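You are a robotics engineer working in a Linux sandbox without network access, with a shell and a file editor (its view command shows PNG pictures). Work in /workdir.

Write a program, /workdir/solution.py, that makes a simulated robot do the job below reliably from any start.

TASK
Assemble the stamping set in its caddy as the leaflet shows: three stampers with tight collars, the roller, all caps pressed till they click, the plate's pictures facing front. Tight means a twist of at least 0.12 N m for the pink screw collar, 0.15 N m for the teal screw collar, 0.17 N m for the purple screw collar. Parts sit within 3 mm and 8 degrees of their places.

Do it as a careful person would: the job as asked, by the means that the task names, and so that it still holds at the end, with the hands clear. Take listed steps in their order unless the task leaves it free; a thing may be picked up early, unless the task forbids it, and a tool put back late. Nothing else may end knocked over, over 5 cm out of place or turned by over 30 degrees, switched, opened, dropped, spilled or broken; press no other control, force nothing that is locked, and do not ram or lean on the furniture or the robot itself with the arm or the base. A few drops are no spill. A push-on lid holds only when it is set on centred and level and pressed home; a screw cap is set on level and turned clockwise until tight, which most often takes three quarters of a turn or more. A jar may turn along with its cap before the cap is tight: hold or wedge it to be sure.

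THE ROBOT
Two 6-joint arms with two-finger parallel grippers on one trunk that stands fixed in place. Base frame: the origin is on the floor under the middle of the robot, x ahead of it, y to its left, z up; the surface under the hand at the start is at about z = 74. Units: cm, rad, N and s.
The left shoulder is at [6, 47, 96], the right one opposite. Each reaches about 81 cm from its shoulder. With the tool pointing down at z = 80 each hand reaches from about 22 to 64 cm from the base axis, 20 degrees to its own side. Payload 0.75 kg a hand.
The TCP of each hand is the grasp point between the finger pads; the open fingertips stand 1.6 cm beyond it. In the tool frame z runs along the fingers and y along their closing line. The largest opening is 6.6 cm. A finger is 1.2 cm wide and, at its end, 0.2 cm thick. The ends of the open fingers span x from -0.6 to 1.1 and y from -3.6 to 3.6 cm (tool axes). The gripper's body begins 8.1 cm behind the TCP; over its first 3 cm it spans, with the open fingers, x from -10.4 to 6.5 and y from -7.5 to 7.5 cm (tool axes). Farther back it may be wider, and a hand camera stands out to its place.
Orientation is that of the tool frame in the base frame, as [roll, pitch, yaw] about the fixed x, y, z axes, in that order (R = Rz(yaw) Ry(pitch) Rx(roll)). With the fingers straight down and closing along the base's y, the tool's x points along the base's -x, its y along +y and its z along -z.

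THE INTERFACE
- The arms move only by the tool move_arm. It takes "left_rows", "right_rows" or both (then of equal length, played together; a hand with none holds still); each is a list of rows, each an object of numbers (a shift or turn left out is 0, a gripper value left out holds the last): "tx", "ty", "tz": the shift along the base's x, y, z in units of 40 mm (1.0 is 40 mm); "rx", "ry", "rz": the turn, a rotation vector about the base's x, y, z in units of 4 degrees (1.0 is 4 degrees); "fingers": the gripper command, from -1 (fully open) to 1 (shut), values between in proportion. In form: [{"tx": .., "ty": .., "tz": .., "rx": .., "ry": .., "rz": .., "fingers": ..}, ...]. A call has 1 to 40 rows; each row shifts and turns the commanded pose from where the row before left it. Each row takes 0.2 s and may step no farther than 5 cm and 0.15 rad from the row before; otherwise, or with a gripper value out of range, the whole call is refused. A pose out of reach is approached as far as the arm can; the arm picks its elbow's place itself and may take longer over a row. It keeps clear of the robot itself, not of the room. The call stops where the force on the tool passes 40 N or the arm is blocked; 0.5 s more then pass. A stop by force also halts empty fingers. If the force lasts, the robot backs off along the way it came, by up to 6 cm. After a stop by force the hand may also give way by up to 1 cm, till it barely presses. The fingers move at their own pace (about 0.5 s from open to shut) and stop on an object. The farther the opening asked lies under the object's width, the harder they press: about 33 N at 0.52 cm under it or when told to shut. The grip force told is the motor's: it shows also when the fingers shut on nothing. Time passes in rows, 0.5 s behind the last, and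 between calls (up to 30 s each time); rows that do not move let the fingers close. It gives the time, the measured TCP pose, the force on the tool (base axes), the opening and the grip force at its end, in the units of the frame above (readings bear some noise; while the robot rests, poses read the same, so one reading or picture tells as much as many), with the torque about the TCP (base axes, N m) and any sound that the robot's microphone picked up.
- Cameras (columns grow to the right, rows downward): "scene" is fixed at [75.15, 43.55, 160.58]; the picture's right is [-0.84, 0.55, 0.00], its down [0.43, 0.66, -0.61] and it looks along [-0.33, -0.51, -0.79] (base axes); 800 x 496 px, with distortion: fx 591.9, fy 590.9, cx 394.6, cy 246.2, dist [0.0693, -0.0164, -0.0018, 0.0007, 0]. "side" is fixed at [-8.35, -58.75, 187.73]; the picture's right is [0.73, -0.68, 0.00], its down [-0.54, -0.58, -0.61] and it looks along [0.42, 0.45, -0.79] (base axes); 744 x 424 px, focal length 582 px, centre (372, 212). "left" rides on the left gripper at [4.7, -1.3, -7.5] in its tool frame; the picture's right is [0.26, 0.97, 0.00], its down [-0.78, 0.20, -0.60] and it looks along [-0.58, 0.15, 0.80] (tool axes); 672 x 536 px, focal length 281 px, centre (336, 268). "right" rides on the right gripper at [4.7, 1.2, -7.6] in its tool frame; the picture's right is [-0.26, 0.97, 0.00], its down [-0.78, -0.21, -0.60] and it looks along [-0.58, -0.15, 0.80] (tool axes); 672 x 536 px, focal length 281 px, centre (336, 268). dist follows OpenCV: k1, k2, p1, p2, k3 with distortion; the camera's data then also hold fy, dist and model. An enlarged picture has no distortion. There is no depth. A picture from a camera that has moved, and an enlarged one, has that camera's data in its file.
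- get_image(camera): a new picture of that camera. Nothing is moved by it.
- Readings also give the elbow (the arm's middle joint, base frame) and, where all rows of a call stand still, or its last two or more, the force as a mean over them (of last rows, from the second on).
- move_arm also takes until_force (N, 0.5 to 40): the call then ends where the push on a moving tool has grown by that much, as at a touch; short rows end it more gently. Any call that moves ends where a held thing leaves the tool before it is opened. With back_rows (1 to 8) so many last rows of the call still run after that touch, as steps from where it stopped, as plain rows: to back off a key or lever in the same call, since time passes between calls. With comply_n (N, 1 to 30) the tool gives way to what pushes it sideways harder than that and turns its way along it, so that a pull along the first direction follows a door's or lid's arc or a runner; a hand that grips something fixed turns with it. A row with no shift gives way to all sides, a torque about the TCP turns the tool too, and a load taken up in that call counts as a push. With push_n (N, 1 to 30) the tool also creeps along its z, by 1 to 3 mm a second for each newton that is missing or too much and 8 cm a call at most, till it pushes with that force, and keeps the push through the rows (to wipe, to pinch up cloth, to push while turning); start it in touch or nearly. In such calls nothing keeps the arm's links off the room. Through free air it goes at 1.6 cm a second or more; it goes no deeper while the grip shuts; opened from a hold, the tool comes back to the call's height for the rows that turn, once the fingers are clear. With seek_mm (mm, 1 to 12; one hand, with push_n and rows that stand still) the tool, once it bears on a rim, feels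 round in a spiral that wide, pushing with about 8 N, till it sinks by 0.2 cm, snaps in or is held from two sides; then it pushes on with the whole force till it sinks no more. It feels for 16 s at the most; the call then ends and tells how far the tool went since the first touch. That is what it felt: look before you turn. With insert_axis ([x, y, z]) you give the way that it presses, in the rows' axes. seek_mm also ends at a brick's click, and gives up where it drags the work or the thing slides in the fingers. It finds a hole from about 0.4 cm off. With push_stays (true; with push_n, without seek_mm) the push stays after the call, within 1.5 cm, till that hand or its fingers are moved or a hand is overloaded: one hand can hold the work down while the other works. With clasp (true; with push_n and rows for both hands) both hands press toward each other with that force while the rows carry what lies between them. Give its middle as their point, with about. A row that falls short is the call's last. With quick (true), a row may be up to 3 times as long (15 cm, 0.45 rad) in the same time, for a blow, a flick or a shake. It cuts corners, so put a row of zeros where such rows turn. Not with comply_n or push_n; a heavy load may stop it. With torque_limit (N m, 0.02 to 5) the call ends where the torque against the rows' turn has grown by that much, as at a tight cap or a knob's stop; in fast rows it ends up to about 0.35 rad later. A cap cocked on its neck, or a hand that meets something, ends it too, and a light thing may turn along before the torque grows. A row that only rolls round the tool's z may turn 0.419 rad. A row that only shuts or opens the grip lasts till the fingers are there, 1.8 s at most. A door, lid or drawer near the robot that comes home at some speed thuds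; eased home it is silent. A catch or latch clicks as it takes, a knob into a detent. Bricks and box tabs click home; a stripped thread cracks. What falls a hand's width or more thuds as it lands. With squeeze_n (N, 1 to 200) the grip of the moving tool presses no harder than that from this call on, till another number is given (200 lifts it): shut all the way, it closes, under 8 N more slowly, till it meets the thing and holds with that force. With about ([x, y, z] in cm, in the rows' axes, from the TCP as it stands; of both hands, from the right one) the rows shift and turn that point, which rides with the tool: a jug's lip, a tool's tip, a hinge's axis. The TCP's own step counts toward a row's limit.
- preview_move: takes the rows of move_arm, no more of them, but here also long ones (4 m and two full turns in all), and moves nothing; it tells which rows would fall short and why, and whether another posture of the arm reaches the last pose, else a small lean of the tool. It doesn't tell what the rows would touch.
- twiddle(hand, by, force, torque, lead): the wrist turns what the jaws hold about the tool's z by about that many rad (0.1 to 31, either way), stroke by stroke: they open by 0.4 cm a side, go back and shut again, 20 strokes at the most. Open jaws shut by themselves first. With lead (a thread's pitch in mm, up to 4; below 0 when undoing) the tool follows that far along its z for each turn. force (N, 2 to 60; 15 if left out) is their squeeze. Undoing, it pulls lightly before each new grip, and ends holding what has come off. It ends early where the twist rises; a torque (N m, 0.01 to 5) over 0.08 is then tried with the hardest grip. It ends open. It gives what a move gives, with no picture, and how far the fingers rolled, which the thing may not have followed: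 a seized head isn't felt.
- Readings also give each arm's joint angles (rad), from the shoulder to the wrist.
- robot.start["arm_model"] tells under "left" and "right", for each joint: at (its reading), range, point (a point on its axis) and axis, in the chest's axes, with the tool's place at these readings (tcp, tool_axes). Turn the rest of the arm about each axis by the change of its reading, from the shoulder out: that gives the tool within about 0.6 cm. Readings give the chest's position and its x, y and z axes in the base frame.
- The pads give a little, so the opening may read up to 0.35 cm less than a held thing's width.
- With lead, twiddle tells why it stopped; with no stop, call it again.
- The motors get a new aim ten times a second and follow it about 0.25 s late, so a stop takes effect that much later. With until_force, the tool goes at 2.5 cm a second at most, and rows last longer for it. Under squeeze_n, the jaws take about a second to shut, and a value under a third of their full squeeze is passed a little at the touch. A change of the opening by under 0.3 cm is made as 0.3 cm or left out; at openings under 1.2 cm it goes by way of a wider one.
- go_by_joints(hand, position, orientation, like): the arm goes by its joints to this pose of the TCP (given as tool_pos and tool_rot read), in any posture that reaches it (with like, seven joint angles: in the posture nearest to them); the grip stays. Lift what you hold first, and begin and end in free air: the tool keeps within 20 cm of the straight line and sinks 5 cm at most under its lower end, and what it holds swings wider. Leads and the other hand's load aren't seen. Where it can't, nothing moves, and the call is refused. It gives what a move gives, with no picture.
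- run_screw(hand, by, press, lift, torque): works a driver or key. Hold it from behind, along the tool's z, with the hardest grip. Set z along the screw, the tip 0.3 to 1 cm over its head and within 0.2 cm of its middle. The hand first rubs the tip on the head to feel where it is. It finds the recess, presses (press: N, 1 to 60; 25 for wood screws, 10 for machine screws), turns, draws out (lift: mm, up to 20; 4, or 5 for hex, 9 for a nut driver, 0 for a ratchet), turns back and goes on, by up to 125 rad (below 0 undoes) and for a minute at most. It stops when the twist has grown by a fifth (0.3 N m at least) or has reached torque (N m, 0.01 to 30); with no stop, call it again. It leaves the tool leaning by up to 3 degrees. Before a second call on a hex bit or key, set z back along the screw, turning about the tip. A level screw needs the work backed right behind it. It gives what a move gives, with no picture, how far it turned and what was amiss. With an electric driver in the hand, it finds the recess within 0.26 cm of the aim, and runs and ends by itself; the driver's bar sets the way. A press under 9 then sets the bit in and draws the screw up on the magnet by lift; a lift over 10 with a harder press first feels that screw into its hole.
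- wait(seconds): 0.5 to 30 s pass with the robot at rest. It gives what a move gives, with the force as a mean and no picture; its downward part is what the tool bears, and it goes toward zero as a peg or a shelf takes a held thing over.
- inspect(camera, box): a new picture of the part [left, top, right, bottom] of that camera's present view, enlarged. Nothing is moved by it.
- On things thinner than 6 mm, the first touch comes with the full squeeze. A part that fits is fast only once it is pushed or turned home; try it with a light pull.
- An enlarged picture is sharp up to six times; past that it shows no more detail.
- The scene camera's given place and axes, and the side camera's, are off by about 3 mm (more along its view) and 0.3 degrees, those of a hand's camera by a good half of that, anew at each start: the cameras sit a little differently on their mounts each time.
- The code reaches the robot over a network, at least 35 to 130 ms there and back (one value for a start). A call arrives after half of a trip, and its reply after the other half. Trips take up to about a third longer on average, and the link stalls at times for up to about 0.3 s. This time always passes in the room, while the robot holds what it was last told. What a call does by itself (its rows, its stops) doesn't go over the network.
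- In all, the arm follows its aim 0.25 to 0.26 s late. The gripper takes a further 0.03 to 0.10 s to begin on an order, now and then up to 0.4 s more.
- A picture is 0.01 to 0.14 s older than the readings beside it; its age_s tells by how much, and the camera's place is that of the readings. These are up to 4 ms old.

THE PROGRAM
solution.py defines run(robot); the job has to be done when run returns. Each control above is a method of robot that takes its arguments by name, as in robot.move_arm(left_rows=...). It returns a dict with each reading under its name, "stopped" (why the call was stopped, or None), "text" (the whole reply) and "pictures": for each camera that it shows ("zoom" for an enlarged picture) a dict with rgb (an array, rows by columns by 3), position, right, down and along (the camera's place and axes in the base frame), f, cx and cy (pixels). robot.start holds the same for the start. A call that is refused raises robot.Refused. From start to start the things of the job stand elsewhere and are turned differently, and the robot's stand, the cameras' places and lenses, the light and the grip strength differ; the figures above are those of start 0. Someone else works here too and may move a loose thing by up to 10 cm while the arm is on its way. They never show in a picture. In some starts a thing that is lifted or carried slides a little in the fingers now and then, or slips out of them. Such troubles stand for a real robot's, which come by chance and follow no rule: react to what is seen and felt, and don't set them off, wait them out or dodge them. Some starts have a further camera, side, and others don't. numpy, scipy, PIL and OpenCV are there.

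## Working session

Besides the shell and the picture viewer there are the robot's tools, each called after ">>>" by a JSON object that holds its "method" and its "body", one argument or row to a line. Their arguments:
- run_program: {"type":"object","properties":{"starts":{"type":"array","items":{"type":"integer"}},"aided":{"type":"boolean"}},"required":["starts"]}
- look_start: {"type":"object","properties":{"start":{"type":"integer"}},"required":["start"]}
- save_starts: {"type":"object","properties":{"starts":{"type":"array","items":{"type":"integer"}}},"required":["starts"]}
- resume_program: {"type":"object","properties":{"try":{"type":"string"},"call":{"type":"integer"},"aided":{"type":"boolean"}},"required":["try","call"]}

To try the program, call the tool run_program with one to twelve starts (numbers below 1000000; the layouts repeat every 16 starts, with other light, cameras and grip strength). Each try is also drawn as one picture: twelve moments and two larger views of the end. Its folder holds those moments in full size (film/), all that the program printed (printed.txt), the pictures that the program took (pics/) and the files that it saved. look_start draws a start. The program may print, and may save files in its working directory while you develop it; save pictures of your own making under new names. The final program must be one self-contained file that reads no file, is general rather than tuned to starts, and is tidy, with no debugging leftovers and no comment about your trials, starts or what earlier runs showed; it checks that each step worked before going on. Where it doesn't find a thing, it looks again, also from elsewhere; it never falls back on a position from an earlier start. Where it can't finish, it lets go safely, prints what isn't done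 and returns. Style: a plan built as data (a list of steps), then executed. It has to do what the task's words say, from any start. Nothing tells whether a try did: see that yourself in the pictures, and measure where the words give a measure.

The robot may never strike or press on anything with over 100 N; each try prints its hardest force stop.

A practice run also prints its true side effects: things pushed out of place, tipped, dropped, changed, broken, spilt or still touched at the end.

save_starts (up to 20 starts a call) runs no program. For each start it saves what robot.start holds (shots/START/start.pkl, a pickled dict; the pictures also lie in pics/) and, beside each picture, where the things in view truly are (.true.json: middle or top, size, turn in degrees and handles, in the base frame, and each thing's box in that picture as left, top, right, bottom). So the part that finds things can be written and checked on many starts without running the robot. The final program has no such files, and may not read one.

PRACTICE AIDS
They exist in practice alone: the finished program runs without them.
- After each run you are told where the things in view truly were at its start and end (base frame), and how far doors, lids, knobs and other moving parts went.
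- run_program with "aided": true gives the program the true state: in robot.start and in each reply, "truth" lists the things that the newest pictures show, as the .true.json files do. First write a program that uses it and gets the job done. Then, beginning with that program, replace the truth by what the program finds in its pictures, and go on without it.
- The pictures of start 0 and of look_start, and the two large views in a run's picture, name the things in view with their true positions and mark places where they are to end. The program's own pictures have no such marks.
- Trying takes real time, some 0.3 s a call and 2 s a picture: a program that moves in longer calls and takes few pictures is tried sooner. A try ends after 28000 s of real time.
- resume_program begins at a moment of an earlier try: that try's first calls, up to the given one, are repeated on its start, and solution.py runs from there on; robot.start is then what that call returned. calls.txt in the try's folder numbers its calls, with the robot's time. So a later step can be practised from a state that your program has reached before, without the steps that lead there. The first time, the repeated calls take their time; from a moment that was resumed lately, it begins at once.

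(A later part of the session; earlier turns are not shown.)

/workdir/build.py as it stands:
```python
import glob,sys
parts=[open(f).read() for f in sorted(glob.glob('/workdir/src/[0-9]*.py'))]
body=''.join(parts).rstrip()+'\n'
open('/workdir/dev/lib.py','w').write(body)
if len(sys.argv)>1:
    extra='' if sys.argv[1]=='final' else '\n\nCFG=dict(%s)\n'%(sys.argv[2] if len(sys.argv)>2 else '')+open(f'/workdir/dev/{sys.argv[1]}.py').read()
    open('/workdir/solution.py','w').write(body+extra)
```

```bash
cd /workdir; cat src/55_planner.py; cat dev/rec.py
```

```text
# ---------------------------------------------------------------- choosing grasps

SPINS, LEANS = rad(np.arange(0, 360, 15)), rad(np.arange(-150, 151, 7.5))
MOST_TILT, FINGER_ROOM, REGRASP_COST = rad(62), 1.7, 7.0
JOINT_COMFORT = np.array([0.2, 0.2, 0.3, 0.8, 0.3, 0.4])


def opening_for(grip):
    return min(grip.width + FINGER_ROOM + 8 * abs(grip.skew), FULL_OPENING)


def lookout(tool, rise):
    """A pose this much higher than the tool's, from which its camera still sees what lay between the fingers."""
    return shift(rise * (1 + 0.5 * tool[..., 2, 2:3]) * Z) @ tool @ shift(-0.5 * rise * Z)


def squeeze_cost(room, least, ample, weight):
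    return np.where(room < least, np.inf, weight * ramp(room, ample, least) ** 2)


def station_cost(scene, hand, tools, opening, rise, stack, carried=None, strained=False):
    """How bad it is to bring the tool straight down, from this high, to each of these poses.

    The parts of the stack are the ones worked on; the fingers may come close to them.
    Strained, the arm goes right up to its joints' limits and the camera's housing may graze the caddy.
    """
    tilts = np.arccos(np.clip(-tools[:, 2, 2], -1, 1))
    costs = np.where(tilts > MOST_TILT, np.inf, 0.6 * (tilts / MOST_TILT) ** 2 + 4 * np.abs(tools[:, 2, 1]))
    outline, worst = gripper_points(opening), np.zeros(len(tools))
    give = 0.7 * strained * (outline[:, 0] > 6)
    for station in (tools, shift(0.4 * rise * Z) @ tools, shift(rise * Z) @ tools, lookout(tools, rise + 2)):
        alive = np.flatnonzero(np.isfinite(costs + worst))
        q = hand.model.solve(station[alive])
        cost = squeeze_cost((np.minimum(q - JOINT_LOW, JOINT_HIGH - q) + 0.032 * strained) / JOINT_COMFORT, 0, 1, 2.5).sum(1)
        reached = np.isfinite(cost)
        points = apply(station[alive[reached]], outline)
        cost[reached] += squeeze_cost((scene.over_ground(points, stack) + give).min(1), 0.1, 0.45 + 0.7 * strained, 3)
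        cost[reached] += squeeze_cost(scene.to_obstacles(points, [carried, *stack], 1.6).min(1), 0.25, 1.6, 5)
        worst[alive] = np.maximum(worst[alive], cost)
    return costs + worst


def grasps_on(shape):
    """Tool poses in a part's frame, by grip, spin and lean, and what speaks against each."""
    poses, costs = [], []
    for grip in shape.grips:
        tools = shift(grip.height * Z + grip.aside * Y) @ tool_frame(SPINS[:, None], LEANS) @ shift(-PAD - grip.short * Z)
        fits = shape_distance(shape, np.eye(4), apply(tools, finger_points(grip.width + 0.2))).min(-1) > 0
        if shape.kind == 'plate':
            fits &= np.abs(tools[..., 0, 1]) > 0.99
        poses.append(tools)
        costs.append(np.where(fits, grip.cost, np.inf))
    return np.array(poses), np.array(costs)


@dataclass(eq=False)
class Place:
    """Where a part may be put: its pose, how deep it sinks in there, on what, and the cost still to come."""
    pose: np.ndarray
    entry: float = 0.0
    stack: tuple = ()
    value: float = 0.0
    is_seat: bool = False


@dataclass
class Grasp:
    hand: Hand
    tool: np.ndarray
    grip: Grip
    rise: float


class Route:
    """Chooses the hand and the grasp that take a part to its seat, by way of rests on the board if need be."""

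    def __init__(self, scene, hands, part, seats):
        self.scene, self.hands, self.part, self.places = scene, hands, part, list(seats)
        self.grasps, self.dislikes = grasps_on(part.shape)
        self.onward = np.min([self.fold(self.table(seat)) + seat.value for seat in seats], 0)

    def rise(self, place, grip):
        """How far the hand has to come up to clear the part, or for the part to come clear."""
        top = apply(place.pose, self.part.shape.points)[:, 2].max()
        return max(top - apply(place.pose, grip.height * Z[None])[0, 2] + 1.6, place.entry + 0.6)

    def cost(self, hand, place, tools, grip):
        there = Part(self.part.name, self.part.shape, place.pose)

        def station(poses):
            return station_cost(self.scene, hand, poses, opening_for(grip), self.rise(place, grip),
                                (there, *place.stack), self.part)

        costs = station(tools)
        if place.is_seat:
            sight = unit(tools[:, :3, :3] @ (hand.model.mount[:3, 3] - PAD))
            costs += np.minimum(((np.arcsin(sight[:, 2]) - rad(38)) / rad(25)) ** 2, 2.5)
            costs += ramp(tools[:, 2, 0], 0, 0.5) + 1.5 * ramp(tools[:, 2, 2], -0.75, -0.45)
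            if self.part.shape.kind == 'collar':
                for angle, most in ((-45, 3), (-80, 1)):
                    costs += np.minimum(station(place.pose @ turn(Z, rad(angle)) @ inv(place.pose) @ tools), most)
        return costs

    def table(self, place):
        """The cost of every hand and grasp for the part in this place."""
        costs = np.full((len(self.hands), *self.dislikes.shape), np.inf)
        for (h, hand), (g, grip) in itertools.product(enumerate(self.hands), enumerate(self.part.shape.grips)):
            usable = np.isfinite(self.dislikes[g])
            costs[h, g][usable] = self.cost(hand, place, place.pose @ self.grasps[g][usable], grip)
        return costs

    def fold(self, costs):
        """The costs if the part may be put down with any spin that leaves it the same."""
        period = max(1, round(self.part.shape.symmetry / SPINS[1]))
        return np.tile(costs.reshape(*costs.shape[:2], -1, period, len(LEANS)).min(2), (len(SPINS) // period, 1))

    def free_spots(self):
        """A few spots on the board with the most room round them."""
        grid = np.array(list(itertools.product(np.arange(-17, 7, 1.5), np.arange(-28, 29, 2.0), [BOARD_TOP])))
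        spots = apply(self.scene.board, grid)
        room = np.min([self.scene.to_obstacles(spots + Z, [self.part], 7.0), -self.scene.inset(CADDY_BOX, spots),
                       self.scene.inset(BOARD_BOX, spots) + 1], 0)
        chosen = []
        for index in np.argsort(-room):
            if room[index] > self.part.shape.radius + 1 and all(norm(spots[index] - spot) > 9 for spot in chosen):
                chosen.append(spots[index])
        return chosen[:5]

    def add_rests(self, tilts):
        """Brings rests on the board into play, each valued by the cheapest way on from there."""
        shape, rests = self.part.shape, []
        for spot, tilt in itertools.product(self.free_spots(), tilts):
            for yaw in rad(np.arange(0, 360, 30)) if tilt else [0.0]:
                pose = shape.resting(spot, rad(tilt), yaw)
                points = apply(pose, shape.points)
                if min(self.scene.to_obstacles(points, [self.part]).min(), -self.scene.inset(CADDY_BOX, points).max(),
                       self.scene.inset(BOARD_BOX, points).min() + 0.5) > 0.8:
                    rests.append(Place(pose))
        tables = [self.table(rest) for rest in rests]
        for _ in range(3):
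            for rest, table in zip(rests, tables):
                rest.value = (table + self.dislikes + self.onward).min() + REGRASP_COST * (1 if rest.pose[2, 2] > 0.9 else 1.3)
                self.onward = np.minimum(self.onward, self.fold(table) + rest.value)
        self.places += [rest for rest in rests if np.isfinite(rest.value)]

    def choose_grasp(self):
        """The best grasp for the part as it lies; a hand that is at work likes to stay as it is."""
        place, shape = self.origin(), self.part.shape
        taking = self.table(place) + self.dislikes
        for h, hand in enumerate(self.hands):
            if not hand.parked and norm(hand.pose[:3, 3] - self.part.middle) < 15:
                turned = norm(twist_to(hand.pose, place.pose @ self.grasps)[..., 3:], axis=-1)
                taking[h] += np.minimum(2 * turned, 1.0) - 1.0
        if (taking + self.onward).min() > REGRASP_COST + 3 and all(place.is_seat for place in self.places):
            self.add_rests([tilt for tilt in shape.rests[:2] if tilt == 0 or place.pose[2, 2] < 0.7])
        totals = taking + self.onward
        if not np.isfinite(totals.min()):
            return self.strained_grasp(place)
        h, g, s, k = np.unravel_index(totals.argmin(), totals.shape)
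        return Grasp(self.hands[h], place.pose @ self.grasps[g, s, k], shape.grips[g], self.rise(place, shape.grips[g]))

    def strained_grasp(self, place):
        """A grasp at the very limit of reach. It may come askew to a lying part, good enough to fetch it nearer."""
        shape, axis = self.part.shape, place.pose[:3, 2]
        azimuths, tilts = (a.ravel() for a in np.meshgrid(rad(np.arange(0, 360, 5)), rad(np.arange(-60, 61, 1.5))))
        skews = wrap(azimuths - heading(axis), np.pi) * (abs(axis[2]) < 0.7)
        there, options = Part(self.part.name, shape, place.pose), []
        for hand, grip in itertools.product(self.hands, shape.grips if shape.kind != 'plate' else []):
            heights = grip.height + (shape.height / 2 - grip.height) * np.abs(skews) / rad(100)
            tools = shift(apply(place.pose, heights[:, None] * Z) + 0.3 * Z) @ tool_frame(azimuths, tilts) @ shift(-PAD - 0.2 * Z)
            costs = station_cost(self.scene, hand, tools, FULL_OPENING, self.rise(place, grip), (there, *place.stack), self.part, True)
            costs += np.where(np.abs(skews) < rad(50), 3 * np.abs(skews), np.inf)
            best = costs.argmin()
            askew = replace(grip, height=heights[best], skew=skews[best])
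            options.append((costs[best], Grasp(hand, tools[best], askew, self.rise(place, grip))))
        cost, grasp = min(options, key=lambda option: option[0], default=(np.inf, None))
        if not np.isfinite(cost):
            raise Trouble(f'no grasp takes the {self.part.name} to its place')
        return grasp

    def origin(self):
        """The part's present place; it may stand in a holder or sit askew in its seat."""
        seat = self.places[0]
        if self.part.shape.alike(seat.pose, self.part.pose):
            return Place(self.part.pose, seat.entry, seat.stack, value=100.0)
        return Place(self.part.pose, 2.0 if self.scene.to_holders(self.part.pose[:3, 3]) < 0.5 else 0.0, value=100.0)

    def choose_place(self, hand, grip, places):
        """The best of these places for the part as it is held, and the pose that it is to have there."""
        spins = turn(Z, np.arange(0, 2 * np.pi - 0.01, self.part.shape.symmetry or rad(7.5)))
        best = (np.inf, None, None)
        for place in sorted(places, key=lambda place: place.value):
            if place.value < best[0]:
                costs = self.cost(hand, place, place.pose @ spins @ inv(hand.hold), grip) + place.value
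                if costs.min() < best[0]:
                    best = (costs.min(), place, place.pose @ spins[costs.argmin()])
        return best[1:]


def work_poses(scene, hand, spot, point, opening, stack):
    """Tool poses, by tilt and azimuth, that put a point of the tool on a spot, and their costs."""
    azimuths = heading(spot - hand.model.shoulder) + rad(np.arange(-90, 91, 7.5))
    tools = shift(spot) @ tool_frame(azimuths, rad(np.arange(10, 41, 6))[:, None]) @ shift(-point)
    costs = station_cost(scene, hand, tools.reshape(-1, 4, 4), opening, 2.5, stack)
    return tools, costs.reshape(tools.shape[:2])


def choose_stroke(scene, hands, spot, opening, stack):
    """The hand, its first pose and the angle for clockwise strokes about the vertical through a spot."""
    options = []
    for hand in hands:
        tools, costs = work_poses(scene, hand, spot, PAD, opening, stack)
        for steps in (4, 6, 8, 10, 12, 14):
            worst = np.lib.stride_tricks.sliding_window_view(costs, steps + 1, axis=1).max(-1)
            tilt, last = np.unravel_index(worst.argmin(), worst.shape)
            options.append((worst.min() + 30 / steps, hand, tools[tilt, last + steps], steps * rad(7.5)))
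    cost, *choice = min(options, key=lambda option: option[0])
    if not np.isfinite(cost):
        raise Trouble('no hand has room to turn the collar')
    return choice


def choose_press(scene, hands, spot, stack, point=FINGERTIP, facing=0.0):
    """The hand and its pose for pressing a spot with the shut fingers; facing weighs the wish to come from the front."""
    options = []
    for hand in hands:
        tools, costs = work_poses(scene, hand, spot + 0.6 * Z, point, 0.0, stack)
        costs += facing * heading(tools[..., :3, 2]) ** 2
        options.append((costs.min(), hand, shift(-0.6 * Z) @ tools[np.unravel_index(costs.argmin(), costs.shape)]))
    cost, *choice = min(options, key=lambda option: option[0])
    if not np.isfinite(cost):
        raise Trouble('no hand has room to press')
    return choice


import pickle, time, json, traceback, os
np.set_printoptions(precision=2, suppress=True, linewidth=220)
NAMES={'pink stamper barrel':'pink barrel','teal stamper barrel':'teal barrel','purple stamper barrel':'purple barrel','small jelly head':'pink jelly','medium jelly head':'teal jelly','large jelly head':'purple jelly','pink screw collar':'pink collar','teal screw collar':'teal collar','purple screw collar':'purple collar','pink dust cap':'pink cap','teal dust cap':'teal cap','purple dust cap':'purple cap','roller handle':'handle','refill roll':'roll','yellow end cap':'end cap','winter picture plate':'plate'}
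class D:
    busy=None; dirty=set(); n=0; tr={}; looks=[]; log=None; A=None; off=np.zeros(3); cfg={}; troubles=[]; notes=[]
def say(*a): print(*a,file=D.log,flush=True)
def wrapm(cls,name,before=None,after=None):
    raw=cls.__dict__[name]; static=isinstance(raw,staticmethod); f=getattr(cls,name)
    def g(*a,**k):
        if before: before(*a,**k)
        r=f(*a,**k)
        if after: after(r,*a,**k)
        return r
    setattr(cls,name,staticmethod(g) if static else g)
def terr(part,pose=None):
    t=D.tr.get(part.name); pose=part.pose if pose is None else pose
    if not t or pose is None: return ''
    e=part.shape.middle_at(pose)-D.off-t['centre']; s=' err %s tilt %.0f/%d'%(e,np.degrees(np.arccos(np.clip(pose[2,2],-1,1))),t['tilt'])
    if part.shape.kind=='barrel' and t['tilt']<30: s+=' dyaw %.0f'%wrap(np.degrees(heading(pose[:3,0]))-t['yaw']-30,60)
    return s
def on_call(r,link,control,**k):
    D.n+=1
    if 'truth' in r:
        for t in r['truth']:
            n=NAMES.get(t['name'],t['name']); o=D.tr.get(n); D.tr[n]=t
            if o and n!=D.busy and n not in D.dirty and (norm(np.subtract(t['centre'],o['centre']))>.45 or abs(t['tilt']-o['tilt'])>10): say('   #%d MOVED'%D.n,n,o['centre'],o['tilt'],'->',t['centre'],t['tilt'])
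            if n!=D.busy: D.dirty.discard(n)
    h=[l for l in r.get('text','').split('\n') if l.startswith('heard') or 'short' in l]
    if r.get('stopped') or h: say('   #%d'%D.n,control,'STOP' if r.get('stopped') else '',(r.get('stopped') or '')[:110],' / '.join(h)[:150])
wrapm(Link,'call',after=on_call)
def snapshot(A): return {n:(None if p.pose is None else p.pose.copy(),p.placed,p.score) for n,p in A.scene.parts.items()}
def on_look(v,A,h):
    D.looks.append(dict(n=D.n,hand=h.name,pose=v.pose,tool=h.pose,opening=h.opening,parts=snapshot(A),truth=dict(D.tr),caddy=A.scene.caddy,leaflet=A.scene.leaflet,held=h.part and h.part.name,off=D.off,q=h.q,gain=A.gains.get(h.name),hold=h.hold if h.part else None))
    e=twist_to(h.model.predict(h.q)[0],v.pose)
    if not h.model.sightings or not np.allclose(h.model.sightings[-1][0],h.q): say('   #%d look %s: not registered'%(D.n,h.name))
    elif norm(e[:3])>.25: say('   #%d look %s fix'%(D.n,h.name),e[:3],np.degrees(e[3:]))
wrapm(Rig,'look',after=on_look)
wrapm(Scene,'slide_caddy',lambda S,p: say('   #%d caddy slid'%D.n,twist_to(S.caddy,p)))
def on_caddy(A,*a,**k):
    c=A.scene.board[:3,3]; D.off=c-np.r_[np.round((c[:2]-[53.5,-2])/5)*5+[53.5,-2],77.2]; D.t=time.time()
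def on_survey(r,A,*a,**k):
    say(' #%d survey %.0fs'%(D.n,time.time()-D.t),'caddy',A.scene.caddy[:3,3],'leaflet',None if A.scene.leaflet is None else A.scene.leaflet[:2,3])
    for n,p in A.scene.parts.items():
        t=D.tr.get(n)
        if p.placed: continue
        if p.pose is None: say('    LOST',n,t and t['centre'])
        elif p.score<.7 or p.pose[2,2]<.98 or (t and norm(p.middle-D.off-t['centre'])>.6): say('    %s %s s%.2f az %.0f'%(n,p.middle,p.score,np.degrees(heading(p.pose[:3,2]))),terr(p))
wrapm(Rig,'survey',on_caddy,on_survey)
wrapm(Rig,'locate',after=lambda r,A,h,p,*a,**k: say('  #%d locate s%.2f'%(D.n,p.score),p.middle,terr(p)))
wrapm(Rig,'measure_held',after=lambda r,A,h,v,**k: say('  #%d held s%.2f sup%.2f w%.2f'%(D.n,r.score,r.support,h.opening),'foot',h.hold[:3,3],'slide %.1f'%h.slide if h.slide>.3 else '',terr(h.part)))
import sys
def caller(k=3): return sys._getframe(k).f_code.co_name
def on_fit(r,F,v,p,pose,*a,**k):
    if caller() in('stray','tighten','measure_seated','judge','<genexpr>'): say('  #%d %s %s s%.2f sup%.2f moved'%(D.n,caller(),p.name,r.score,r.support),r.pose[:3,3]-pose[:3,3],terr(p,r.pose))
wrapm(Finder,'fit_standing',after=on_fit); wrapm(Finder,'fit_berthed',after=on_fit)
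def on_pick(A,p,*a): D.busy=p.name; D.dirty.add(p.name)
wrapm(Assembler,'pick',on_pick)
def on_down(r,h,T,rise):
    e=(apply(h.pose,PAD[None])-apply(T,PAD[None]))[0]
    if norm(e)>.25 or D.cfg.get('verbose'): say('  #%d down'%D.n,e,h.q,'F',h.reading('contact_force'))
wrapm(Assembler,'come_down',after=on_down)
wrapm(Assembler,'back_off',lambda A:setattr(D,'busy',None))
def resid(h):
    m,half=sticking(h.intent); return ((h.q-(h.aim+m-h.side*half))*1e3).round()
def after_restate(r,h):
    if D.cfg.get('verbose') or not r or abs(resid(h)-D.r0).max()>12: say('     restate',r,h.name,D.r0,'->',resid(h))
wrapm(Hand,'restate',lambda h:setattr(D,'r0',resid(h)),after_restate)
def tool_text(h,T): return '%s tilt %.0f az %.0f camz %.1f q %s'%(h.name,np.degrees(np.arccos(-T[2,2])),np.degrees(heading(T[:3,2])),T[2,0],h.solve(T))
wrapm(Route,'choose_grasp',lambda R:setattr(D,'t',time.time()),lambda g,R: say('  grasp',tool_text(g.hand,g.tool),'h%.1f'%g.grip.height,'skew %.0f'%np.degrees(g.grip.skew) if g.grip.skew else '','rise %.1f'%g.rise,len(R.places),'%.1fs'%(time.time()-D.t)))
wrapm(Route,'choose_place',after=lambda r,R,h,g,P: say('  place','NONE' if r[0] is None else ('seat' if r[0].is_seat else 'rest %s up %s v%.1f'%(r[1][:3,3],r[1][:3,2],r[0].value))+' '+tool_text(h,r[1]@inv(h.hold))))
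_land=Hand.land
def land(h,goal,point=PAD,*a,**k):
    n=D.n; _land(h,goal,point,*a,**k); e=(apply(h.pose,point[None])-apply(goal,point[None]))[0]
    if norm(e[:2])>.15 or D.cfg.get('verbose'): say('     land',(D.n-n)//2,e,'trim',(h.trim*1e3).round())
Hand.land=land
def on_insert(A,h,P,g):
    D.notes.clear(); D.g=g; t=D.tr.get(h.part.name)
    say('  #%d insert from'%D.n,(h.pose@h.hold)[:3,3]-g[:3,3],np.degrees(twist_to(g,h.pose@h.hold)[3:]).round(1),'true',t and np.array(t['centre'])+D.off-h.part.shape.middle_at(g))
def inserted(r,A,h,P,g):
    say('  #%d INS %s %s %.2f'%(D.n,h.part.name,'seat' if P.is_seat else 'rest',r),'F',h.reading('contact_force').round(0),'|',' | '.join(D.notes)); D.notes.clear()
wrapm(Assembler,'insert',on_insert,inserted)
wrapm(Assembler,'lower',after=lambda r,h,g,height,tw: D.notes.append('%.0f'%(100*(r-height))+' d%.0f,%.0f'%tuple(100*((h.pose@h.hold)[:2,3]-g[:2,3]))+(' tw%.0f'%np.degrees(tw) if tw else '')))
wrapm(Assembler,'line_up',after=lambda r,*a: r is None and say('  #%d NOT LINED UP'%D.n))
wrapm(Assembler,'resistance',after=lambda r,h: D.notes.append('%.2f'%r))
def on_stroke(r,A,h,c,*a): say('  #%d stroke %.0f w%.2f'%(D.n,np.degrees(A.turned[c]),h.opening),' '.join(D.notes),'TIGHT' if r else ''); D.notes.clear()
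wrapm(Assembler,'stroke',lambda *a:D.notes.clear(),on_stroke)
wrapm(Assembler,'inspect',after=lambda v,A,s: say('  #%d inspect'%D.n,v.registered,v.eye))
wrapm(Assembler,'push_down',after=lambda r,A,spot,*a,**k: say('  #%d pushed'%D.n,spot,r[0].name,r[1]))
def save_state(A,i):
    hs=[({k:v for k,v in h.__dict__.items() if k not in('link','model','part')},h.model.__dict__) for h in A.hands]
    pickle.dump((D.n,hs,A.scene.caddy,A.scene.leaflet,snapshot(A),[PLAN.index(s) for s in A.done],{p.name:v for p,v in A.turned.items()},A.fixed_cameras,D.off,D.tr,[p.name for p in A.fast],{n:p.berths for n,p in A.scene.parts.items()},A.fixed_poses,A.scene.board,A.gains),open(f'state{i}_{D.n}.pkl','wb'))
def load_state(robot,path):
    D.n,hs,cad,lf,snap,done,turned,cams,D.off,D.tr,*more=pickle.load(open(path,'rb'))
    A=Assembler.__new__(Assembler); A.link=Link(robot); A.hands=[]; A.fixed_cameras=cams
    for a,b in hs:
        h=Hand.__new__(Hand); h.__dict__.update(a); h.__dict__.setdefault('parking',shift([15,21.*h.left,104])@tool_frame(-h.left*rad(71),0.)); h.link=A.link; h.part=None; h.hold_score=0; h.bumped=False; h.model=ArmModel.__new__(ArmModel); h.model.__dict__.update(b); A.hands.append(h)
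    A.scene=Scene(cad); A.scene.leaflet=lf; A.finder=Finder(A.scene)
    for n,(pose,pl,sc) in snap.items(): p=A.scene.parts[n]; p.pose,p.placed,p.score=pose,pl,sc
    A.tries=Counter(); A.caddy_touched=True
    for n in CFG.get('tumbled',[]): A.scene.parts[n].tumbled=True
    A.fast={A.scene.parts[n] for n in (more[0] if more else [])}
    if more:
        for n,b in more[1].items(): A.scene.parts[n].berths=b
    A.fixed_poses={}; A.gains=more[4] if len(more)>4 else {}
    if len(more)>2: A.fixed_poses,A.scene.board=more[2:4]
    A.done={PLAN[i] for i in done}; A.turned={A.scene.parts[n]:v for n,v in turned.items()}; A.prepare=lambda:None
    return A
class Halt(Exception): pass
def wrap_action(name):
    f=getattr(Assembler,name)
    def g(A,step):
        i=PLAN.index(step)
        if i<D.cfg.get('first',0) or i in D.cfg.get('skip',[]): return
        if step.stage>D.cfg.get('last',99): raise Halt()
        D.busy=step.part if name!='put' else None; save_state(A,i); say('STEP %d %s %s #%d t%.0f'%(i,name,step.part,D.n,A.link.reading['time']))
        try: f(A,step)
        except SETBACKS as t:
            if not isinstance(t,Trouble): say(traceback.format_exc())
            say(' TROUBLE #%d'%D.n,t); D.troubles.append('%d#%d %s'%(i,D.n,str(t)[:70]))
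            if len(D.troubles)>=D.cfg.get('troubles',99): raise Halt()
            raise
        t=D.tr.get(step.part)
        if t: say('  => truth',t['centre'],'tilt',t['tilt'],'yaw',t['yaw'],'off seat',np.array(t['centre'])+D.off-A.seat_of(step)[:3,3]-A.scene.parts[step.part].shape.middle)
    setattr(Assembler,name,g)
for _n in('put','tighten','press','push_home'): wrap_action(_n)
def run(robot):
    D.log=open('log.txt','w'); D.cfg=CFG; t0=time.time()
    D.tr={NAMES.get(t['name'],t['name']):t for t in robot.start.get('truth',[])}
    A=load_state(robot,CFG['state']) if CFG.get('state') else Assembler(robot)
    try: A.assemble()
    except Halt: pass
    except Exception: say(traceback.format_exc()); print(traceback.format_exc()[-600:])
    for h in A.hands:
        if not h.parked: print('not parked',h.name)
    pickle.dump(D.looks,open('looks.pkl','wb'))
    print('done',len(A.done),'of',len(PLAN),'calls',D.n,'real %.0f'%(time.time()-t0),D.troubles)
```

```bash
cd /workdir; cat src/60_rig.py src/45_scene.py
```

```text
# ---------------------------------------------------------------- moving about and looking

# Views for a hand: the pad's place in the caddy's frame, and the tool's tilt, roll and swing in degrees.
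# They are given for the left hand and mirrored for the right.
CALIBRATION_VIEWS = (((-12, 10, 20), 10, 0, 0), ((-6, 6, 14), 25, -40, 10), ((-8, 12, 13), 10, 50, 0),
                     ((-2, 2, 13), 35, 0, -20), ((-8, 16, 13), 0, -80, 0), ((-10, 0, 13), 20, 40, 0))
SEARCH_VIEWS = (((-8, 22, 24), 15, -30, 0), ((2, 24, 22), 35, 0, 0), ((-4, 34, 18), 10, 0, 0),
                ((-16, 24, 22), 0, 60, 0), ((-16, 2, 24), 10, 0, 0), ((0, 4, 18), 30, 0, 0))
# A hand parks this far from its shoulder and this high, swung inward by one of these angles.
PARKING_REACH, PARKING_HEIGHT, PARKING_ANGLES = 27.5, 104.0, (71, 20, 0)
TABLE_SPOTS = np.array(list(itertools.product(range(26, 70, 2), range(-44, 36, 2), [TABLE_HEIGHT + 2])))
FIXED_CAMERA_DOUBT = np.diag([0.4] * 3 + [0.006] * 3)


class Rig:
    """The two hands and the cameras in the scene."""

    def __init__(self, robot):
        self.link = Link(robot)
        self.hands = [Hand(self.link, name) for name in ('left', 'right')]
        self.fixed_cameras = [name for name in ('scene', 'side') if name in robot.start['pictures']]
        self.scene, self.finder, self.fixed_poses, self.gains = None, None, {}, {}
        self.caddy_touched = False

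    def prepare(self):
        """Finds the caddy, calibrates both arms on it and finds the parts."""
        caddy = self.search_caddy()
        self.scene = Scene(caddy)
        self.finder = Finder(self.scene)
        views = self.tour(CALIBRATION_VIEWS)
        if not all(hand.model.calibrated for hand in self.hands):
            views += self.tour(SEARCH_VIEWS + CALIBRATION_VIEWS)
        self.scene.leaflet = find_leaflet(views, caddy)
        self.survey(self.overview() + [views])

    def parking_poses(self, hand):
        """The poses in which a hand may park, first those that hide least of the table from the fixed cameras."""
        def hidden(pose):
            shares = []
            for picture in (self.link.robot.start['pictures'][camera] for camera in self.fixed_cameras):
                view = View(picture, camera_of(picture))
                for hull in hand.hulls(hand.joints_for(pose)):
                    view.hide(hull, 1)
                shares.append(view.sample(1 - view.clear, view.project(TABLE_SPOTS)).mean())
            return round(10 * (shares[0] + sum(shares)))

        foot = np.r_[hand.model.shoulder[:2], PARKING_HEIGHT]
        azimuths = -hand.left * rad(PARKING_ANGLES)
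        return sorted(shift(foot + PARKING_REACH * compass(azimuths)) @ tool_frame(azimuths, 0.0), key=hidden)

    def search_caddy(self):
        """Parks the hands so that a fixed camera sees the caddy, and gives its pose."""
        for hand in self.hands:
            hand.anchor()
            hand.set_fingers(FULL_OPENING)
        for poses in zip(*map(self.parking_poses, self.hands)):
            for hand, pose in zip(self.hands, poses):
                hand.follow([hand.joints_for(pose)])
                hand.parking, hand.parked = pose, True
            for camera in self.fixed_cameras:
                caddy = find_caddy(self.fixed_view(camera))
                if caddy is not None:
                    return caddy
        raise Trouble('the caddy is not to be seen')

    def travel(self, hand, goal):
        """Goes by the joints to a pose, rising on the way as little as keeps the hand and its load clear."""
        for other in self.hands:
            if other is not hand:
                self.park(other)
        self.swing(hand, goal)

    def park(self, hand):
        if not hand.parked:
            self.swing(hand, hand.parking)
            hand.parked = True

    def swing(self, hand, goal):
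        points, wanted = gripper_points(hand.opening), 4.5
        if hand.part:
            points, wanted = np.r_[points, apply(hand.hold, hand.part.shape.points[::3])], 2.0
        hand.fix, hand.trim = np.eye(4), 0.3 * hand.trim
        ends = np.array([hand.intent, hand.joints_for(goal)])
        for lift in np.arange(0, 0.5, 0.03):
            high = lifted(ends, lift)
            swept = apply(hand.model.tool(np.linspace(*high, 30)), points)
            if min(self.scene.to_obstacles(swept, [hand.part], wanted).min(), self.scene.over_ground(swept).min()) >= wanted:
                break
        for corner, speed in ((high[0], 2.0), (high[1], 3.0), (ends[1], 2.0)):
            if np.abs(corner - hand.intent).max() > 0.002:
                hand.follow([corner], speed)
        hand.restate()

    def hide_arms(self, view, hands, margin):
        for hand in hands:
            for hull in hand.hulls(hand.q):
                view.hide(hull, margin)

    def balance(self, camera, view, may_learn=False):
        """Takes a camera's colour cast out of its view; the cast is learned from the caddy."""
        if may_learn and self.gains.get(camera) is None:
            self.gains[camera] = white_balance(view, self.scene.caddy)
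        if self.gains.get(camera) is not None:
            view.balance(self.gains[camera])

    def fixed_view(self, camera):
        picture = self.link.picture(camera)
        view = View(picture, self.fixed_poses.get(camera, upright_pose(camera_of(picture))))
        self.hide_arms(view, self.hands, 1)
        return view

    def tiles(self, camera):
        """Enlarged views of the board and the table round it."""
        whole, tiles = self.fixed_view(camera), []
        if camera in self.fixed_poses:
            self.follow_caddy(whole, 0.02 * FIXED_CAMERA_DOUBT, 1.5)
            self.caddy_touched = False
        elif self.register(whole, FIXED_CAMERA_DOUBT, untouched=True, least=0.5):
            self.fixed_poses[camera] = whole.pose
        self.balance(camera, whole, may_learn=True)
        for x, y in itertools.product((-17, 8), (-29, 0, 29)):
            pixels = whole.project(apply(self.scene.board, np.array([x, y, 0]) + BOX_CORNERS * [15, 18, 3.2]))
            low, high = np.maximum(pixels.min(0), 0), np.minimum(pixels.max(0), whole.clear.shape[::-1])
            if (high - low).min() > 20:
                tiles.append(View(self.link.picture(camera, np.r_[low, high]), whole.pose))
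                self.hide_arms(tiles[-1], self.hands, 3)
                self.balance(camera, tiles[-1])
        return tiles

    def free_of_parts(self, view):
        mask = view.clear.copy()
        self.scene.cover(view, self.scene.standing(), 0.25, mask)
        for box in (PLATE_HOLDER, HANDLE_BLOCK):
            self.scene.cover_box(view, self.scene.fixture(box), 0.2, mask)
        return mask

    def register(self, view, doubt, untouched=False, least=LEAST_SUPPORT):
        """Corrects a view's pose, off by the doubt's twists, by the caddy; gives the fit if it holds."""
        mask = self.free_of_parts(view)
        fit = fit_caddy(view, self.scene.caddy, doubt, mask, untouched)
        if self.caddy_touched and fit.count > 45:
            if fit.support < 0.8 and self.follow_caddy(view, doubt, 0.5):
                fit = fit_caddy(view, self.scene.caddy, doubt, mask)
            self.caddy_touched = fit.support < SURE_SUPPORT
        if fit.count < 25 or fit.support < least:
            return None
        view.pose, view.registered = self.scene.caddy @ inv(fit.pose) @ view.pose, True
        return fit

    def follow_caddy(self, view, doubt, reach):
        """Looks whether the caddy has slid, by about this reach."""
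        freedom = np.c_[doubt, sliding_freedom(view, self.scene.caddy, reach)]
        fit = fit_caddy(view, self.scene.caddy, freedom, self.free_of_parts(view))
        slid = fit.count > 45 and fit.support > SURE_SUPPORT and norm(twist_to(fit.pose, self.scene.caddy) * [1, 1, 0, 0, 0, 12]) > 0.25
        if slid:
            self.scene.slide_caddy(fit.pose)
        return slid

    def look(self, hand):
        """A view from a hand's camera; where it shows the caddy, it also tells where the hand truly is."""
        picture, q = self.link.picture(hand.name), hand.q
        pose, covariance = hand.model.predict(q)
        view = View(picture, pose)
        for side in (-1, 1):
            view.hide(apply(hand.model.tool(q), finger_corners(hand.opening, side)), 6)
        self.hide_arms(view, [other for other in self.hands if other is not hand], 3)
        if hand.part:
            hand.part.pose = hand.model.tool(q) @ hand.hold
        untouched = not any(part.pose is not None for part in self.scene.parts.values())
        fit = self.register(view, np.linalg.cholesky(covariance), untouched, SURE_SUPPORT if untouched else LEAST_SUPPORT)
        if fit:
            hand.model.learn(q, view.pose, fit.information)
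        self.balance(hand.name, view, may_learn=view.registered)
        hand.fix = view.pose @ inv(hand.model.predict(q)[0])
        if hand.part:
            hand.part.pose = hand.pose @ hand.hold
        return view

    def tour(self, stations):
        views = []
        for hand in self.hands:
            for place, tilt, roll, swing in stations:
                spot = apply(self.scene.board, np.array([place]) * [1, hand.left, 1])[0]
                azimuth = heading(spot - hand.model.shoulder) + rad(swing) * hand.left
                pose = shift(spot) @ tool_frame(azimuth, rad(tilt), rad(roll) * hand.left) @ shift(-PAD)
                if within_limits(hand.model.solve(pose)):
                    self.travel(hand, pose)
                    known, view = len(hand.model.sightings), self.look(hand)
                    if hand.model.calibrated or len(hand.model.sightings) > known:
                        views.append(view)
        return views

    def overview(self):
        """The enlarged views of each fixed camera, with both hands out of the way."""
        for hand in self.hands:
            self.park(hand)
        return [self.tiles(camera) for camera in self.fixed_cameras]

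    def survey(self, groups):
        """Checks that the loose parts are where they were, and searches for those that are not."""
        loose = [part for part in self.scene.parts.values() if not part.placed]
        for part in loose:
            if part.pose is not None:
                part.score = self.finder.confirm(sum(groups, []), part, part.pose).score
        self.finder.search(groups, loose)
        if any(part.pose is None or part.score < LEAST_SCORE + 0.08 for part in loose):
            self.finder.search([self.tour(SEARCH_VIEWS), *groups], loose)
        for part in loose:
            if part.pose is None and part.berths:
                part.pose = part.berths[-1]

    def locate(self, hand, part):
        """Measures a loose part from close by; if it has been moved, looks for it round there."""
        view, was = self.look(hand), part.middle
        sighting = self.finder.identify(view, part, was, 2.0, thorough=True)
        unchanged = self.finder.fit_resting(view, part, part.pose, 1.0)
        trust = 0.05 if part.tumbled else 0.35 if part.pose[2, 2] > 0.9 else 0.15
        if unchanged.score + trust * max(part.score - 0.4, 0) > sighting.score:
            sighting = unchanged
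        if sighting.score < FAIR_SCORE:
            part.pose = None
            elsewhere = [self.finder.identify(view, part, seed, 1.5 + 0.35 * part.shape.height, thorough=True)
                         for seed in self.finder.seeds(view, part.shape.colour) if norm(seed - was) < 14]
            sighting = max([sighting] + [s for s in elsewhere if s.score > FAIR_SCORE], key=lambda s: s.score)
        if sighting.score < LEAST_SCORE:
            raise Trouble(f'the {part.name} is not where it was')
        part.pose, part.score = sighting.pose, max(sighting.score, part.score * (sighting is unchanged))

    def measure_held(self, hand, view, grounded=False):
        """Measures how a part sits in the fingers; it may have slid, or nodded about the line between the pads."""
        part, tool = hand.part, hand.pose
        axis, closing, pad = part.pose[:3, 2], tool[:3, 1], apply(tool, PAD[None])[0]
        crop = self.finder.close_window(view, part, part.pose)
        spin = 0.0 if part.shape.kind != 'barrel' else 0.12 if grounded else 0.03
        askew = (0.04 if grounded else 0.012) + 0.3 * abs(axis @ closing)

        def nodded(angle):
            return shift(pad) @ turn(closing, angle) @ shift(-pad) @ part.pose

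        def fit(starts, shifts, nod, reach):
            turns = np.c_[closing * nod, axis * spin, np.cross(axis, closing) * askew]
            freedom = np.block([[shifts, np.zeros((3, 3))], [np.zeros((3, 3)), turns]])
            return max((self.finder.refine(crop, part, start, freedom, reach, pad) for start in starts), key=lambda s: s.score)

        sliding = tool[:3, :3] * [0.3, 0.1, 0.3]
        if grounded:
            sighting = fit([part.pose], np.diag([0.2, 0.2, 0.06]), 0.05, 0.45)
        else:
            sighting = fit([part.pose], tool[:3, :3] * 0.05, 0.025, 0.25)
        if grounded or sighting.score < hand.hold_score - 0.03:
            free = grounded or hand.bumped
            starts = nodded([0.0, -0.25, 0.25] if free and part.shape.kind != 'plate' else [0.0])
            slid = fit(starts, sliding, 0.12 if free else 0.05, 0.6)
            sighting = slid if slid.score > sighting.score + (0.05 if hand.bumped else 0.09) else sighting
        if not grounded and sighting.score < hand.hold_score - 0.15:
            falling = unit(closing * closing[2] - Z)
            starts = [shift(drop * falling) @ pose for drop in np.arange(0, 2.1, 0.4) for pose in nodded(np.arange(-4, 5) * 0.15)]
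            unlike = self.finder.unlike(crop, part)
            slid = fit(sorted(starts, key=lambda pose: -overlap(crop, part.shape, pose, unlike))[:5], sliding, 0.08, 0.45)
            sighting = slid if slid.score > sighting.score + 0.14 else sighting
        if sighting.score > 0.3:
            part.pose, hand.hold = sighting.pose, inv(tool) @ sighting.pose
        if grounded:
            hand.first_hold, hand.hold_score = hand.hold, 0.0
        hand.hold_score = max(sighting.score, hand.hold_score)
        hand.hold_in_doubt = sighting.score < 0.45 * hand.hold_score
        return sighting


# ---------------------------------------------------------------- the scene

# Fixtures in the caddy's frame: middle and half sizes.
BOARD_TOP = -CADDY_HEIGHT
CADDY_BOX = (np.array([0, 0, BOARD_TOP / 2]), np.r_[CADDY_HALF, CADDY_HEIGHT / 2])
BOARD_BOX = (np.r_[BOARD_MIDDLE, BOARD_TOP - BOARD_HEIGHT / 2], np.r_[BOARD_HALF, BOARD_HEIGHT / 2])
PLATE_HOLDER = (np.array([-16.1, -9.5, BOARD_TOP + 0.7]), np.array([1.2, 4.0, 0.7]))
HANDLE_BLOCK = (np.array([5.5, -27.5, BOARD_TOP + 1.0]), np.array([1.8, 1.8, 1.0]))
ROBOT_BENCH = (shift([0, 0, 60]), np.array([20.5, 100, 23.5]))
BOX_CORNERS = np.array(list(itertools.product((-1, 1), repeat=3)))


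def outside_distance(excess):
    return norm(np.maximum(excess, 0), axis=-1) + np.minimum(excess.max(-1), 0)


def box_distance(pose, half, points):
    return outside_distance(np.abs((points - pose[:3, 3]) @ pose[:3, :3]) - half)


def shape_distance(shape, pose, points):
    if shape.kind == 'plate':
        return box_distance(pose @ shift(shape.middle), np.abs(shape.points - shape.middle).max(0), points)
    local = (points - pose[:3, 3]) @ pose[:3, :3]
    out, up = norm(local[..., :2], axis=-1), local[..., 2]
    return np.min([outside_distance(np.stack([out - radius, np.maximum(low - up, up - high)], -1))
                   for low, high, radius in shape.spans], 0)


@dataclass(eq=False)
class Part:
    """A part, where it was last seen (None if lost) and how surely, and whether it is in its place.

    Its berths are the poses, off the ground or in a holder, in which it may be expected.
    One that has tumbled is as likely to lie any way up.
    """
    name: str
    shape: Shape
    pose: np.ndarray = None
    score: float = 0.0
    placed: bool = False
    tumbled: bool = False
    berths: list = field(default_factory=list)

    @property
    def middle(self):
        return self.shape.middle_at(self.pose)

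    def expect_at(self, pose):
        self.berths = [berth for berth in self.berths if not self.shape.alike(berth, pose)] + [pose]


class Scene:
    """The caddy, the board (in the frame that the caddy had at first), the leaflet and the parts."""

    def __init__(self, caddy):
        self.caddy, self.board, self.leaflet = caddy, caddy, None
        self.parts = {name: Part(name, shape) for name, shape in SHAPES.items()}
        self.parts['plate'].berths.append(caddy @ shift(np.r_[PLATE_HOLDER[0][:2], BOARD_TOP]))

    def fixture(self, box):
        return (self.caddy if box is CADDY_BOX else self.board) @ shift(box[0]), box[1]

    def slide_caddy(self, pose):
        """Takes note that the caddy has slid, with what stands in it."""
        moved = make_pose(np.r_[pose[:2, 3], self.caddy[2, 3]], set_upright(pose))
        for part in self.standing():
            if part.placed:
                part.pose = moved @ inv(self.caddy) @ part.pose
        self.caddy = moved

    def standing(self, but=()):
        return [part for part in self.parts.values() if part.pose is not None and part not in but]

    def inset(self, box, point):
        """How far a point lies inside a fixture, seen from above."""
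        pose, half = self.fixture(box)
        return (half - np.abs((point - pose[:3, 3]) @ pose[:3, :3]))[..., :2].min(-1)

    def ground(self, point):
        """The spot under a point on the caddy, the board or the table."""
        drop = (0.0 if self.inset(CADDY_BOX, point) > 0 else CADDY_HEIGHT if self.inset(BOARD_BOX, point) > 0
                else CADDY_HEIGHT + BOARD_HEIGHT)
        return np.r_[point[:2], self.caddy[2, 3] - drop]

    def to_holders(self, point):
        return min(box_distance(*self.fixture(box), point) for box in (PLATE_HOLDER, HANDLE_BLOCK))

    def leaflet_box(self):
        leaning = self.leaflet @ turn(Y, LEAFLET_LEAN) @ shift([0.5, 0, 15])
        return leaning, np.array([0.6, LEAFLET_HALF + 0.5, 15])

    def over_ground(self, points, stack=()):
        """Distances to the table, the board, the caddy and the parts of this stack."""
        distances = [points[..., 2] - self.caddy[2, 3] + CADDY_HEIGHT + BOARD_HEIGHT]
        distances += [box_distance(*self.fixture(box), points) for box in (CADDY_BOX, BOARD_BOX)]
        return np.min(distances + [shape_distance(part.shape, part.pose, points) for part in stack], 0)

    def to_obstacles(self, points, but=(), far=3.0):
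        """Distances, up to far, to everything that stands on the ground."""
        distances = np.full(points.shape[:-1], far)
        boxes = [self.fixture(PLATE_HOLDER), self.fixture(HANDLE_BLOCK), ROBOT_BENCH]
        for box in boxes + ([] if self.leaflet is None else [self.leaflet_box()]):
            distances = np.minimum(distances, box_distance(*box, points))
        for part in self.standing(but):
            near = ((points - part.middle) ** 2).sum(-1) < (part.shape.extent + far) ** 2
            distances[near] = np.minimum(distances[near], shape_distance(part.shape, part.pose, points[near]))
        return distances

    def cover(self, view, parts, margin, mask):
        for part in parts:
            for piece in part.shape.pieces:
                view.hide(apply(part.pose, piece), margin * view.scale(part.middle) + 1, mask)

    def cover_box(self, view, box, margin, mask, value=0):
        pose, half = box
        view.hide(apply(pose, BOX_CORNERS * (half + margin)), 0, mask, value)

    def mark_zones(self, view):
        """Numbers the things that lie behind the parts in a view."""
        if self.leaflet is not None:
            self.cover_box(view, self.leaflet_box(), 0, view.zones, LEAFLET_ZONE)
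        for zone, box in enumerate((BOARD_BOX, PLATE_HOLDER, HANDLE_BLOCK, CADDY_BOX), BOARD_ZONE):
            self.cover_box(view, self.fixture(box), 0, view.zones, zone)
```

```bash
cd /workdir; ls runs/027_start50/*.pkl runs/027_start52/*.pkl runs/027_start54/*.pkl | tr '\n' ' '; python build.py rec "troubles=4,state='/workdir/runs/027_start54/state22_1611.pkl'"; grep -n "" runs/027_start54/calls.txt | sed -n '1608,1613p'
```

```text
runs/027_start50/looks.pkl runs/027_start50/state0_353.pkl runs/027_start50/state10_1247.pkl runs/027_start50/state10_1301.pkl runs/027_start50/state10_1355.pkl runs/027_start50/state1_389.pkl runs/027_start50/state1_575.pkl runs/027_start50/state1_96.pkl runs/027_start50/state2_296.pkl runs/027_start50/state3_716.pkl runs/027_start50/state3_905.pkl runs/027_start50/state4_831.pkl runs/027_start50/state5_866.pkl runs/027_start50/state6_915.pkl runs/027_start50/state7_949.pkl runs/027_start50/state8_1077.pkl runs/027_start50/state9_1117.pkl runs/027_start52/looks.pkl runs/027_start52/state0_90.pkl runs/027_start52/state10_753.pkl runs/027_start52/state10_819.pkl runs/027_start52/state11_1201.pkl runs/027_start52/state11_1252.pkl runs/027_start52/state11_1305.pkl runs/027_start52/state11_901.pkl runs/027_start52/state1_160.pkl runs/027_start52/state1_61.pkl runs/027_start52/state2_126.pkl runs/027_start52/state3_243.pkl runs/027_start52/state4_293.pkl runs/027_start52/state5_330.pkl runs/027_start52/state6_376.pkl runs/027_start52/state7_432.pkl runs/027_start52/state8_564.pkl runs/027_start52/state9_604.pkl runs/027_start54/looks.pkl runs/027_start54/state0_174.pkl runs/027_start54/state10_738.pkl runs/027_start54/state11_786.pkl runs/027_start54/state12_934.pkl runs/027_start54/state13_988.pkl runs/027_start54/state14_1007.pkl runs/027_start54/state15_1044.pkl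 runs/027_start54/state16_1059.pkl runs/027_start54/state16_1416.pkl runs/027_start54/state17_1426.pkl runs/027_start54/state18_1443.pkl runs/027_start54/state19_1517.pkl runs/027_start54/state1_61.pkl runs/027_start54/state20_1562.pkl runs/027_start54/state21_1596.pkl runs/027_start54/state22_1611.pkl runs/027_start54/state2_129.pkl runs/027_start54/state3_252.pkl runs/027_start54/state4_291.pkl runs/027_start54/state5_342.pkl runs/027_start54/state6_386.pkl runs/027_start54/state7_424.pkl runs/027_start54/state8_557.pkl runs/027_start54/state9_595.pkl 1608:1608 2577.7 s move_arm
1609:1609 2579.2 s move_arm
1610:1610 2580.2 s move_arm
1611:1611 2580.3 s get_image
1612:1612 2582.3 s move_arm
1613:1613 2586.1 s move_arm
```

```bash
cd /workdir; python build.py rec "troubles=4,state='/workdir/runs/027_start50/state1_96.pkl',last=1"; cat dev/lg.py
```

```text
import sys,re
# lg.py RUN START FROM TO : log lines between call numbers
run,st,a,b=sys.argv[1],sys.argv[2],int(sys.argv[3]),int(sys.argv[4])
n=0
for l in open(f'/workdir/runs/{run}_start{st}/log.txt'):
    m=re.search(r'#(\d+)',l)
    if m: n=int(m.group(1))
    if a<=n<=b: print(re.sub(r' +',' ',l.rstrip())[:190])
```

>>> {"method": "resume_program", "body": {
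  "try": "027_start50",
  "call": 96,
  "aided": true
}}

```text
start 50: the program ran to its end; ended at 466 s after 234 calls; force stops 0; side effects: none; picture: runs/029_start50/film.png
truly, at the start (base frame, cm): pink stamper barrel middle [60.4, 4.2, 76.6], turned 133.0 degrees; small jelly head middle [31.3, 9.1, 76.0], turned -54.0 degrees; teal stamper barrel middle [61.8, -2.7, 75.6], turned 75.0 degrees; medium jelly head middle [34.3, 23.0, 76.0], turned -4.0 degrees; purple stamper barrel middle [44.0, 12.5, 77.4], turned 120.0 degrees; large jelly head middle [36.9, 11.3, 76.0], turned -120.0 degrees; roller handle middle [59.7, -36.6, 79.8], turned 111.0 degrees; refill roll middle [48.4, -35.0, 77.2], turned -157.0 degrees; winter picture plate middle [32.4, -16.5, 77.8], turned -90.0 degrees; pink screw collar middle [54.5, -24.4, 75.6], turned 23.0 degrees; pink dust cap middle [32.3, -34.5, 75.8], turned -90.0 degrees; teal screw collar middle [39.5, -34.5, 75.6], turned -90.0 degrees; teal dust cap middle [33.8, -6.5, 75.8], turned -76.0 degrees; purple screw collar middle [39.5, -26.2, 75.6], turned -90.0 degrees; purple dust cap middle [34.4, 2.3, 75.8], turned 52.0 degrees; yellow end cap middle [46.7, -26.2, 75.4], turned -90.0 degrees
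truly, at the end (base frame, cm): pink stamper barrel middle [46.6, 3.3, 78.2], turned 90.0 degrees; small jelly head middle [31.3, 9.1, 76.0], turned -54.0 degrees; teal stamper barrel middle [46.6, -3.1, 78.2], turned -149.0 degrees; medium jelly head middle [34.3, 23.0, 76.0], turned -4.0 degrees; purple stamper barrel middle [46.7, -10.3, 78.2], turned 150.0 degrees; large jelly head middle [36.9, 11.3, 76.0], turned -120.0 degrees; roller handle middle [59.7, -36.6, 79.8], turned 111.0 degrees; refill roll middle [48.4, -35.0, 77.2], turned -157.0 degrees; winter picture plate middle [32.4, -16.5, 77.8], turned -90.0 degrees; pink screw collar middle [54.5, -24.4, 75.6], turned 22.0 degrees; pink dust cap middle [32.3, -34.5, 75.8], turned -90.0 degrees; teal screw collar middle [39.5, -34.5, 75.6], turned -90.0 degrees; teal dust cap middle [33.8, -6.5, 75.8], turned -76.0 degrees; purple screw collar middle [39.5, -26.2, 75.6], turned -90.0 degrees; purple dust cap middle [34.4, 2.3, 75.8], turned 52.0 degrees; yellow end cap middle [46.7, -26.2, 75.4], turned -90.0 degrees
put the teal barrel: stopped in row 8 (right hand): the held thing left the tool; the commanded pose is now the measured one
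not parked right
done 3 of 24 calls 330 real 169 ['1#116 stopped in row 8 (right hand): the held thing left the tool; the comma']
```

```bash
cd /workdir; python dev/lg.py 029 50 90 230 | head -90
```

```text
STEP 1 put teal barrel #96 t141
 grasp right tilt 48 az 15 camz -0.7 q [ 0.82 1.15 0.85 -0.91 0.54 1.2 ] h1.4 skew 30 rise 3.5 66 10.0s
 #102 look right: not registered
 #102 locate s0.85 [61.44 -2.45 75.6 ] err [0.22 0. 0. ] tilt 89/88
 grasp right tilt 48 az 15 camz -0.7 q [ 0.82 1.16 0.84 -0.91 0.54 1.2 ] h1.4 skew 29 rise 3.4 66 0.4s
 #106 look right: not registered
 #106 locate s0.85 [61.46 -2.45 75.63] err [ 0.24 -0. 0.03] tilt 88/88
 #112 look right: not registered
 #112 held s0.61 sup0.48 w3.62 foot [1.23 0.65 0.39] err [-0.19 0.11 0.04] tilt 88/87
 #114 look right: not registered
 #114 held s0.62 sup0.56 w3.62 foot [1.23 0.63 0.38] err [-0.15 0.06 0.05] tilt 88/88
 place rest [ 31.07 -32.96 76.29] up [0.5 0.86 0.05] v11.7 right tilt 49 az 84 camz -0.8 q [-0. 0.48 2.47 1.42 0.87 -2.84]
 #115 move_arm STOP stopped in row 8 (right hand): the held thing left the tool; the commanded pose is now the measured one heard: thud
 TROUBLE #116 stopped in row 8 (right hand): the held thing left the tool; the commanded pose is now the measured one
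 #160 look right: not registered
 #166 look right: not registered
 #172 survey 20s caddy [47.92 -6.75 77.2 ] leaflet [ 65.72 -13.58]
 teal barrel [59. -4.81 75.58] s0.82 az -161 err [ 0.28 -0.66 -0.52] tilt 76/75
STEP 2 put pink barrel #172 t236
 grasp left tilt 37 az -46 camz -0.6 q [-0.66 1.06 0.88 -0.13 0.56 0.32] h4.4 rise 2.3 1 0.1s
 #180 locate s0.91 [60.02 4.31 76.58] err [ 0.2 -0.14 -0.02] tilt 1/0 dyaw -1
 grasp left tilt 37 az -49 camz -0.6 q [-0.65 1.07 0.84 -0.18 0.6 0.41] h4.4 rise 2.3 1 0.1s
 #184 locate s0.91 [59.83 4.43 76.76] err [ 0. -0.02 0.16] tilt 1/0 dyaw -1
 land 2 [ 0.09 -0.17 0.25] trim [ 0. -1. 15. 2. -4. -3.]
 #192 held s0.94 sup0.91 w2.47 foot [2.81 0.04 4.29] err [ 0.12 -0.01 0.18] tilt 0/0 dyaw 1
 #194 held s0.94 sup0.94 w2.47 foot [2.81 0.04 4.28] err [ 0.05 -0.04 0.19] tilt 0/0 dyaw 1
 place seat left tilt 37 az -93 camz -0.6 q [-0.67 0.82 1.3 -0.74 0.76 1.52]
 #199 held s0.89 sup0.95 w2.47 foot [2.83 0.04 4.3 ] err [-0.02 -0.07 0.09] tilt 0/1 dyaw 0
 land 4 [-0.12 0.18 -0.04] trim [ 0. 3. 1. -5. -0. 6.]
 #208 held s0.89 sup0.94 w2.47 foot [2.82 0.04 4.32] err [ 0.03 -0.04 0.13] tilt 0/0 dyaw 0
 #213 held s0.86 sup0.90 w2.47 foot [2.82 0.03 4.32] err [ 0.03 -0.04 0.15] tilt 0/0 dyaw 0
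 #213 insert from [0. 0.05 1.95] [-0. 0.1 -0.6] true [-0.02 0.1 1.8 ]
 #215 INS pink barrel seat 1.25 F [-8. 6. 10.] | 26 d16,1 | 100 d-1,-49
 #218 held s0.92 sup0.98 w2.47 foot [ 3.15 -0.02 3.99] err [ 0.01 -0.02 0.16] tilt 5/5 dyaw 0
 place seat left tilt 43 az -91 camz -0.7 q [-0.65 0.81 1.37 -0.93 0.71 1.69]
 #223 held s0.88 sup0.93 w2.47 foot [ 3.15 -0.02 3.98] err [-0.03 -0.03 0.17] tilt 1/1 dyaw -0
```

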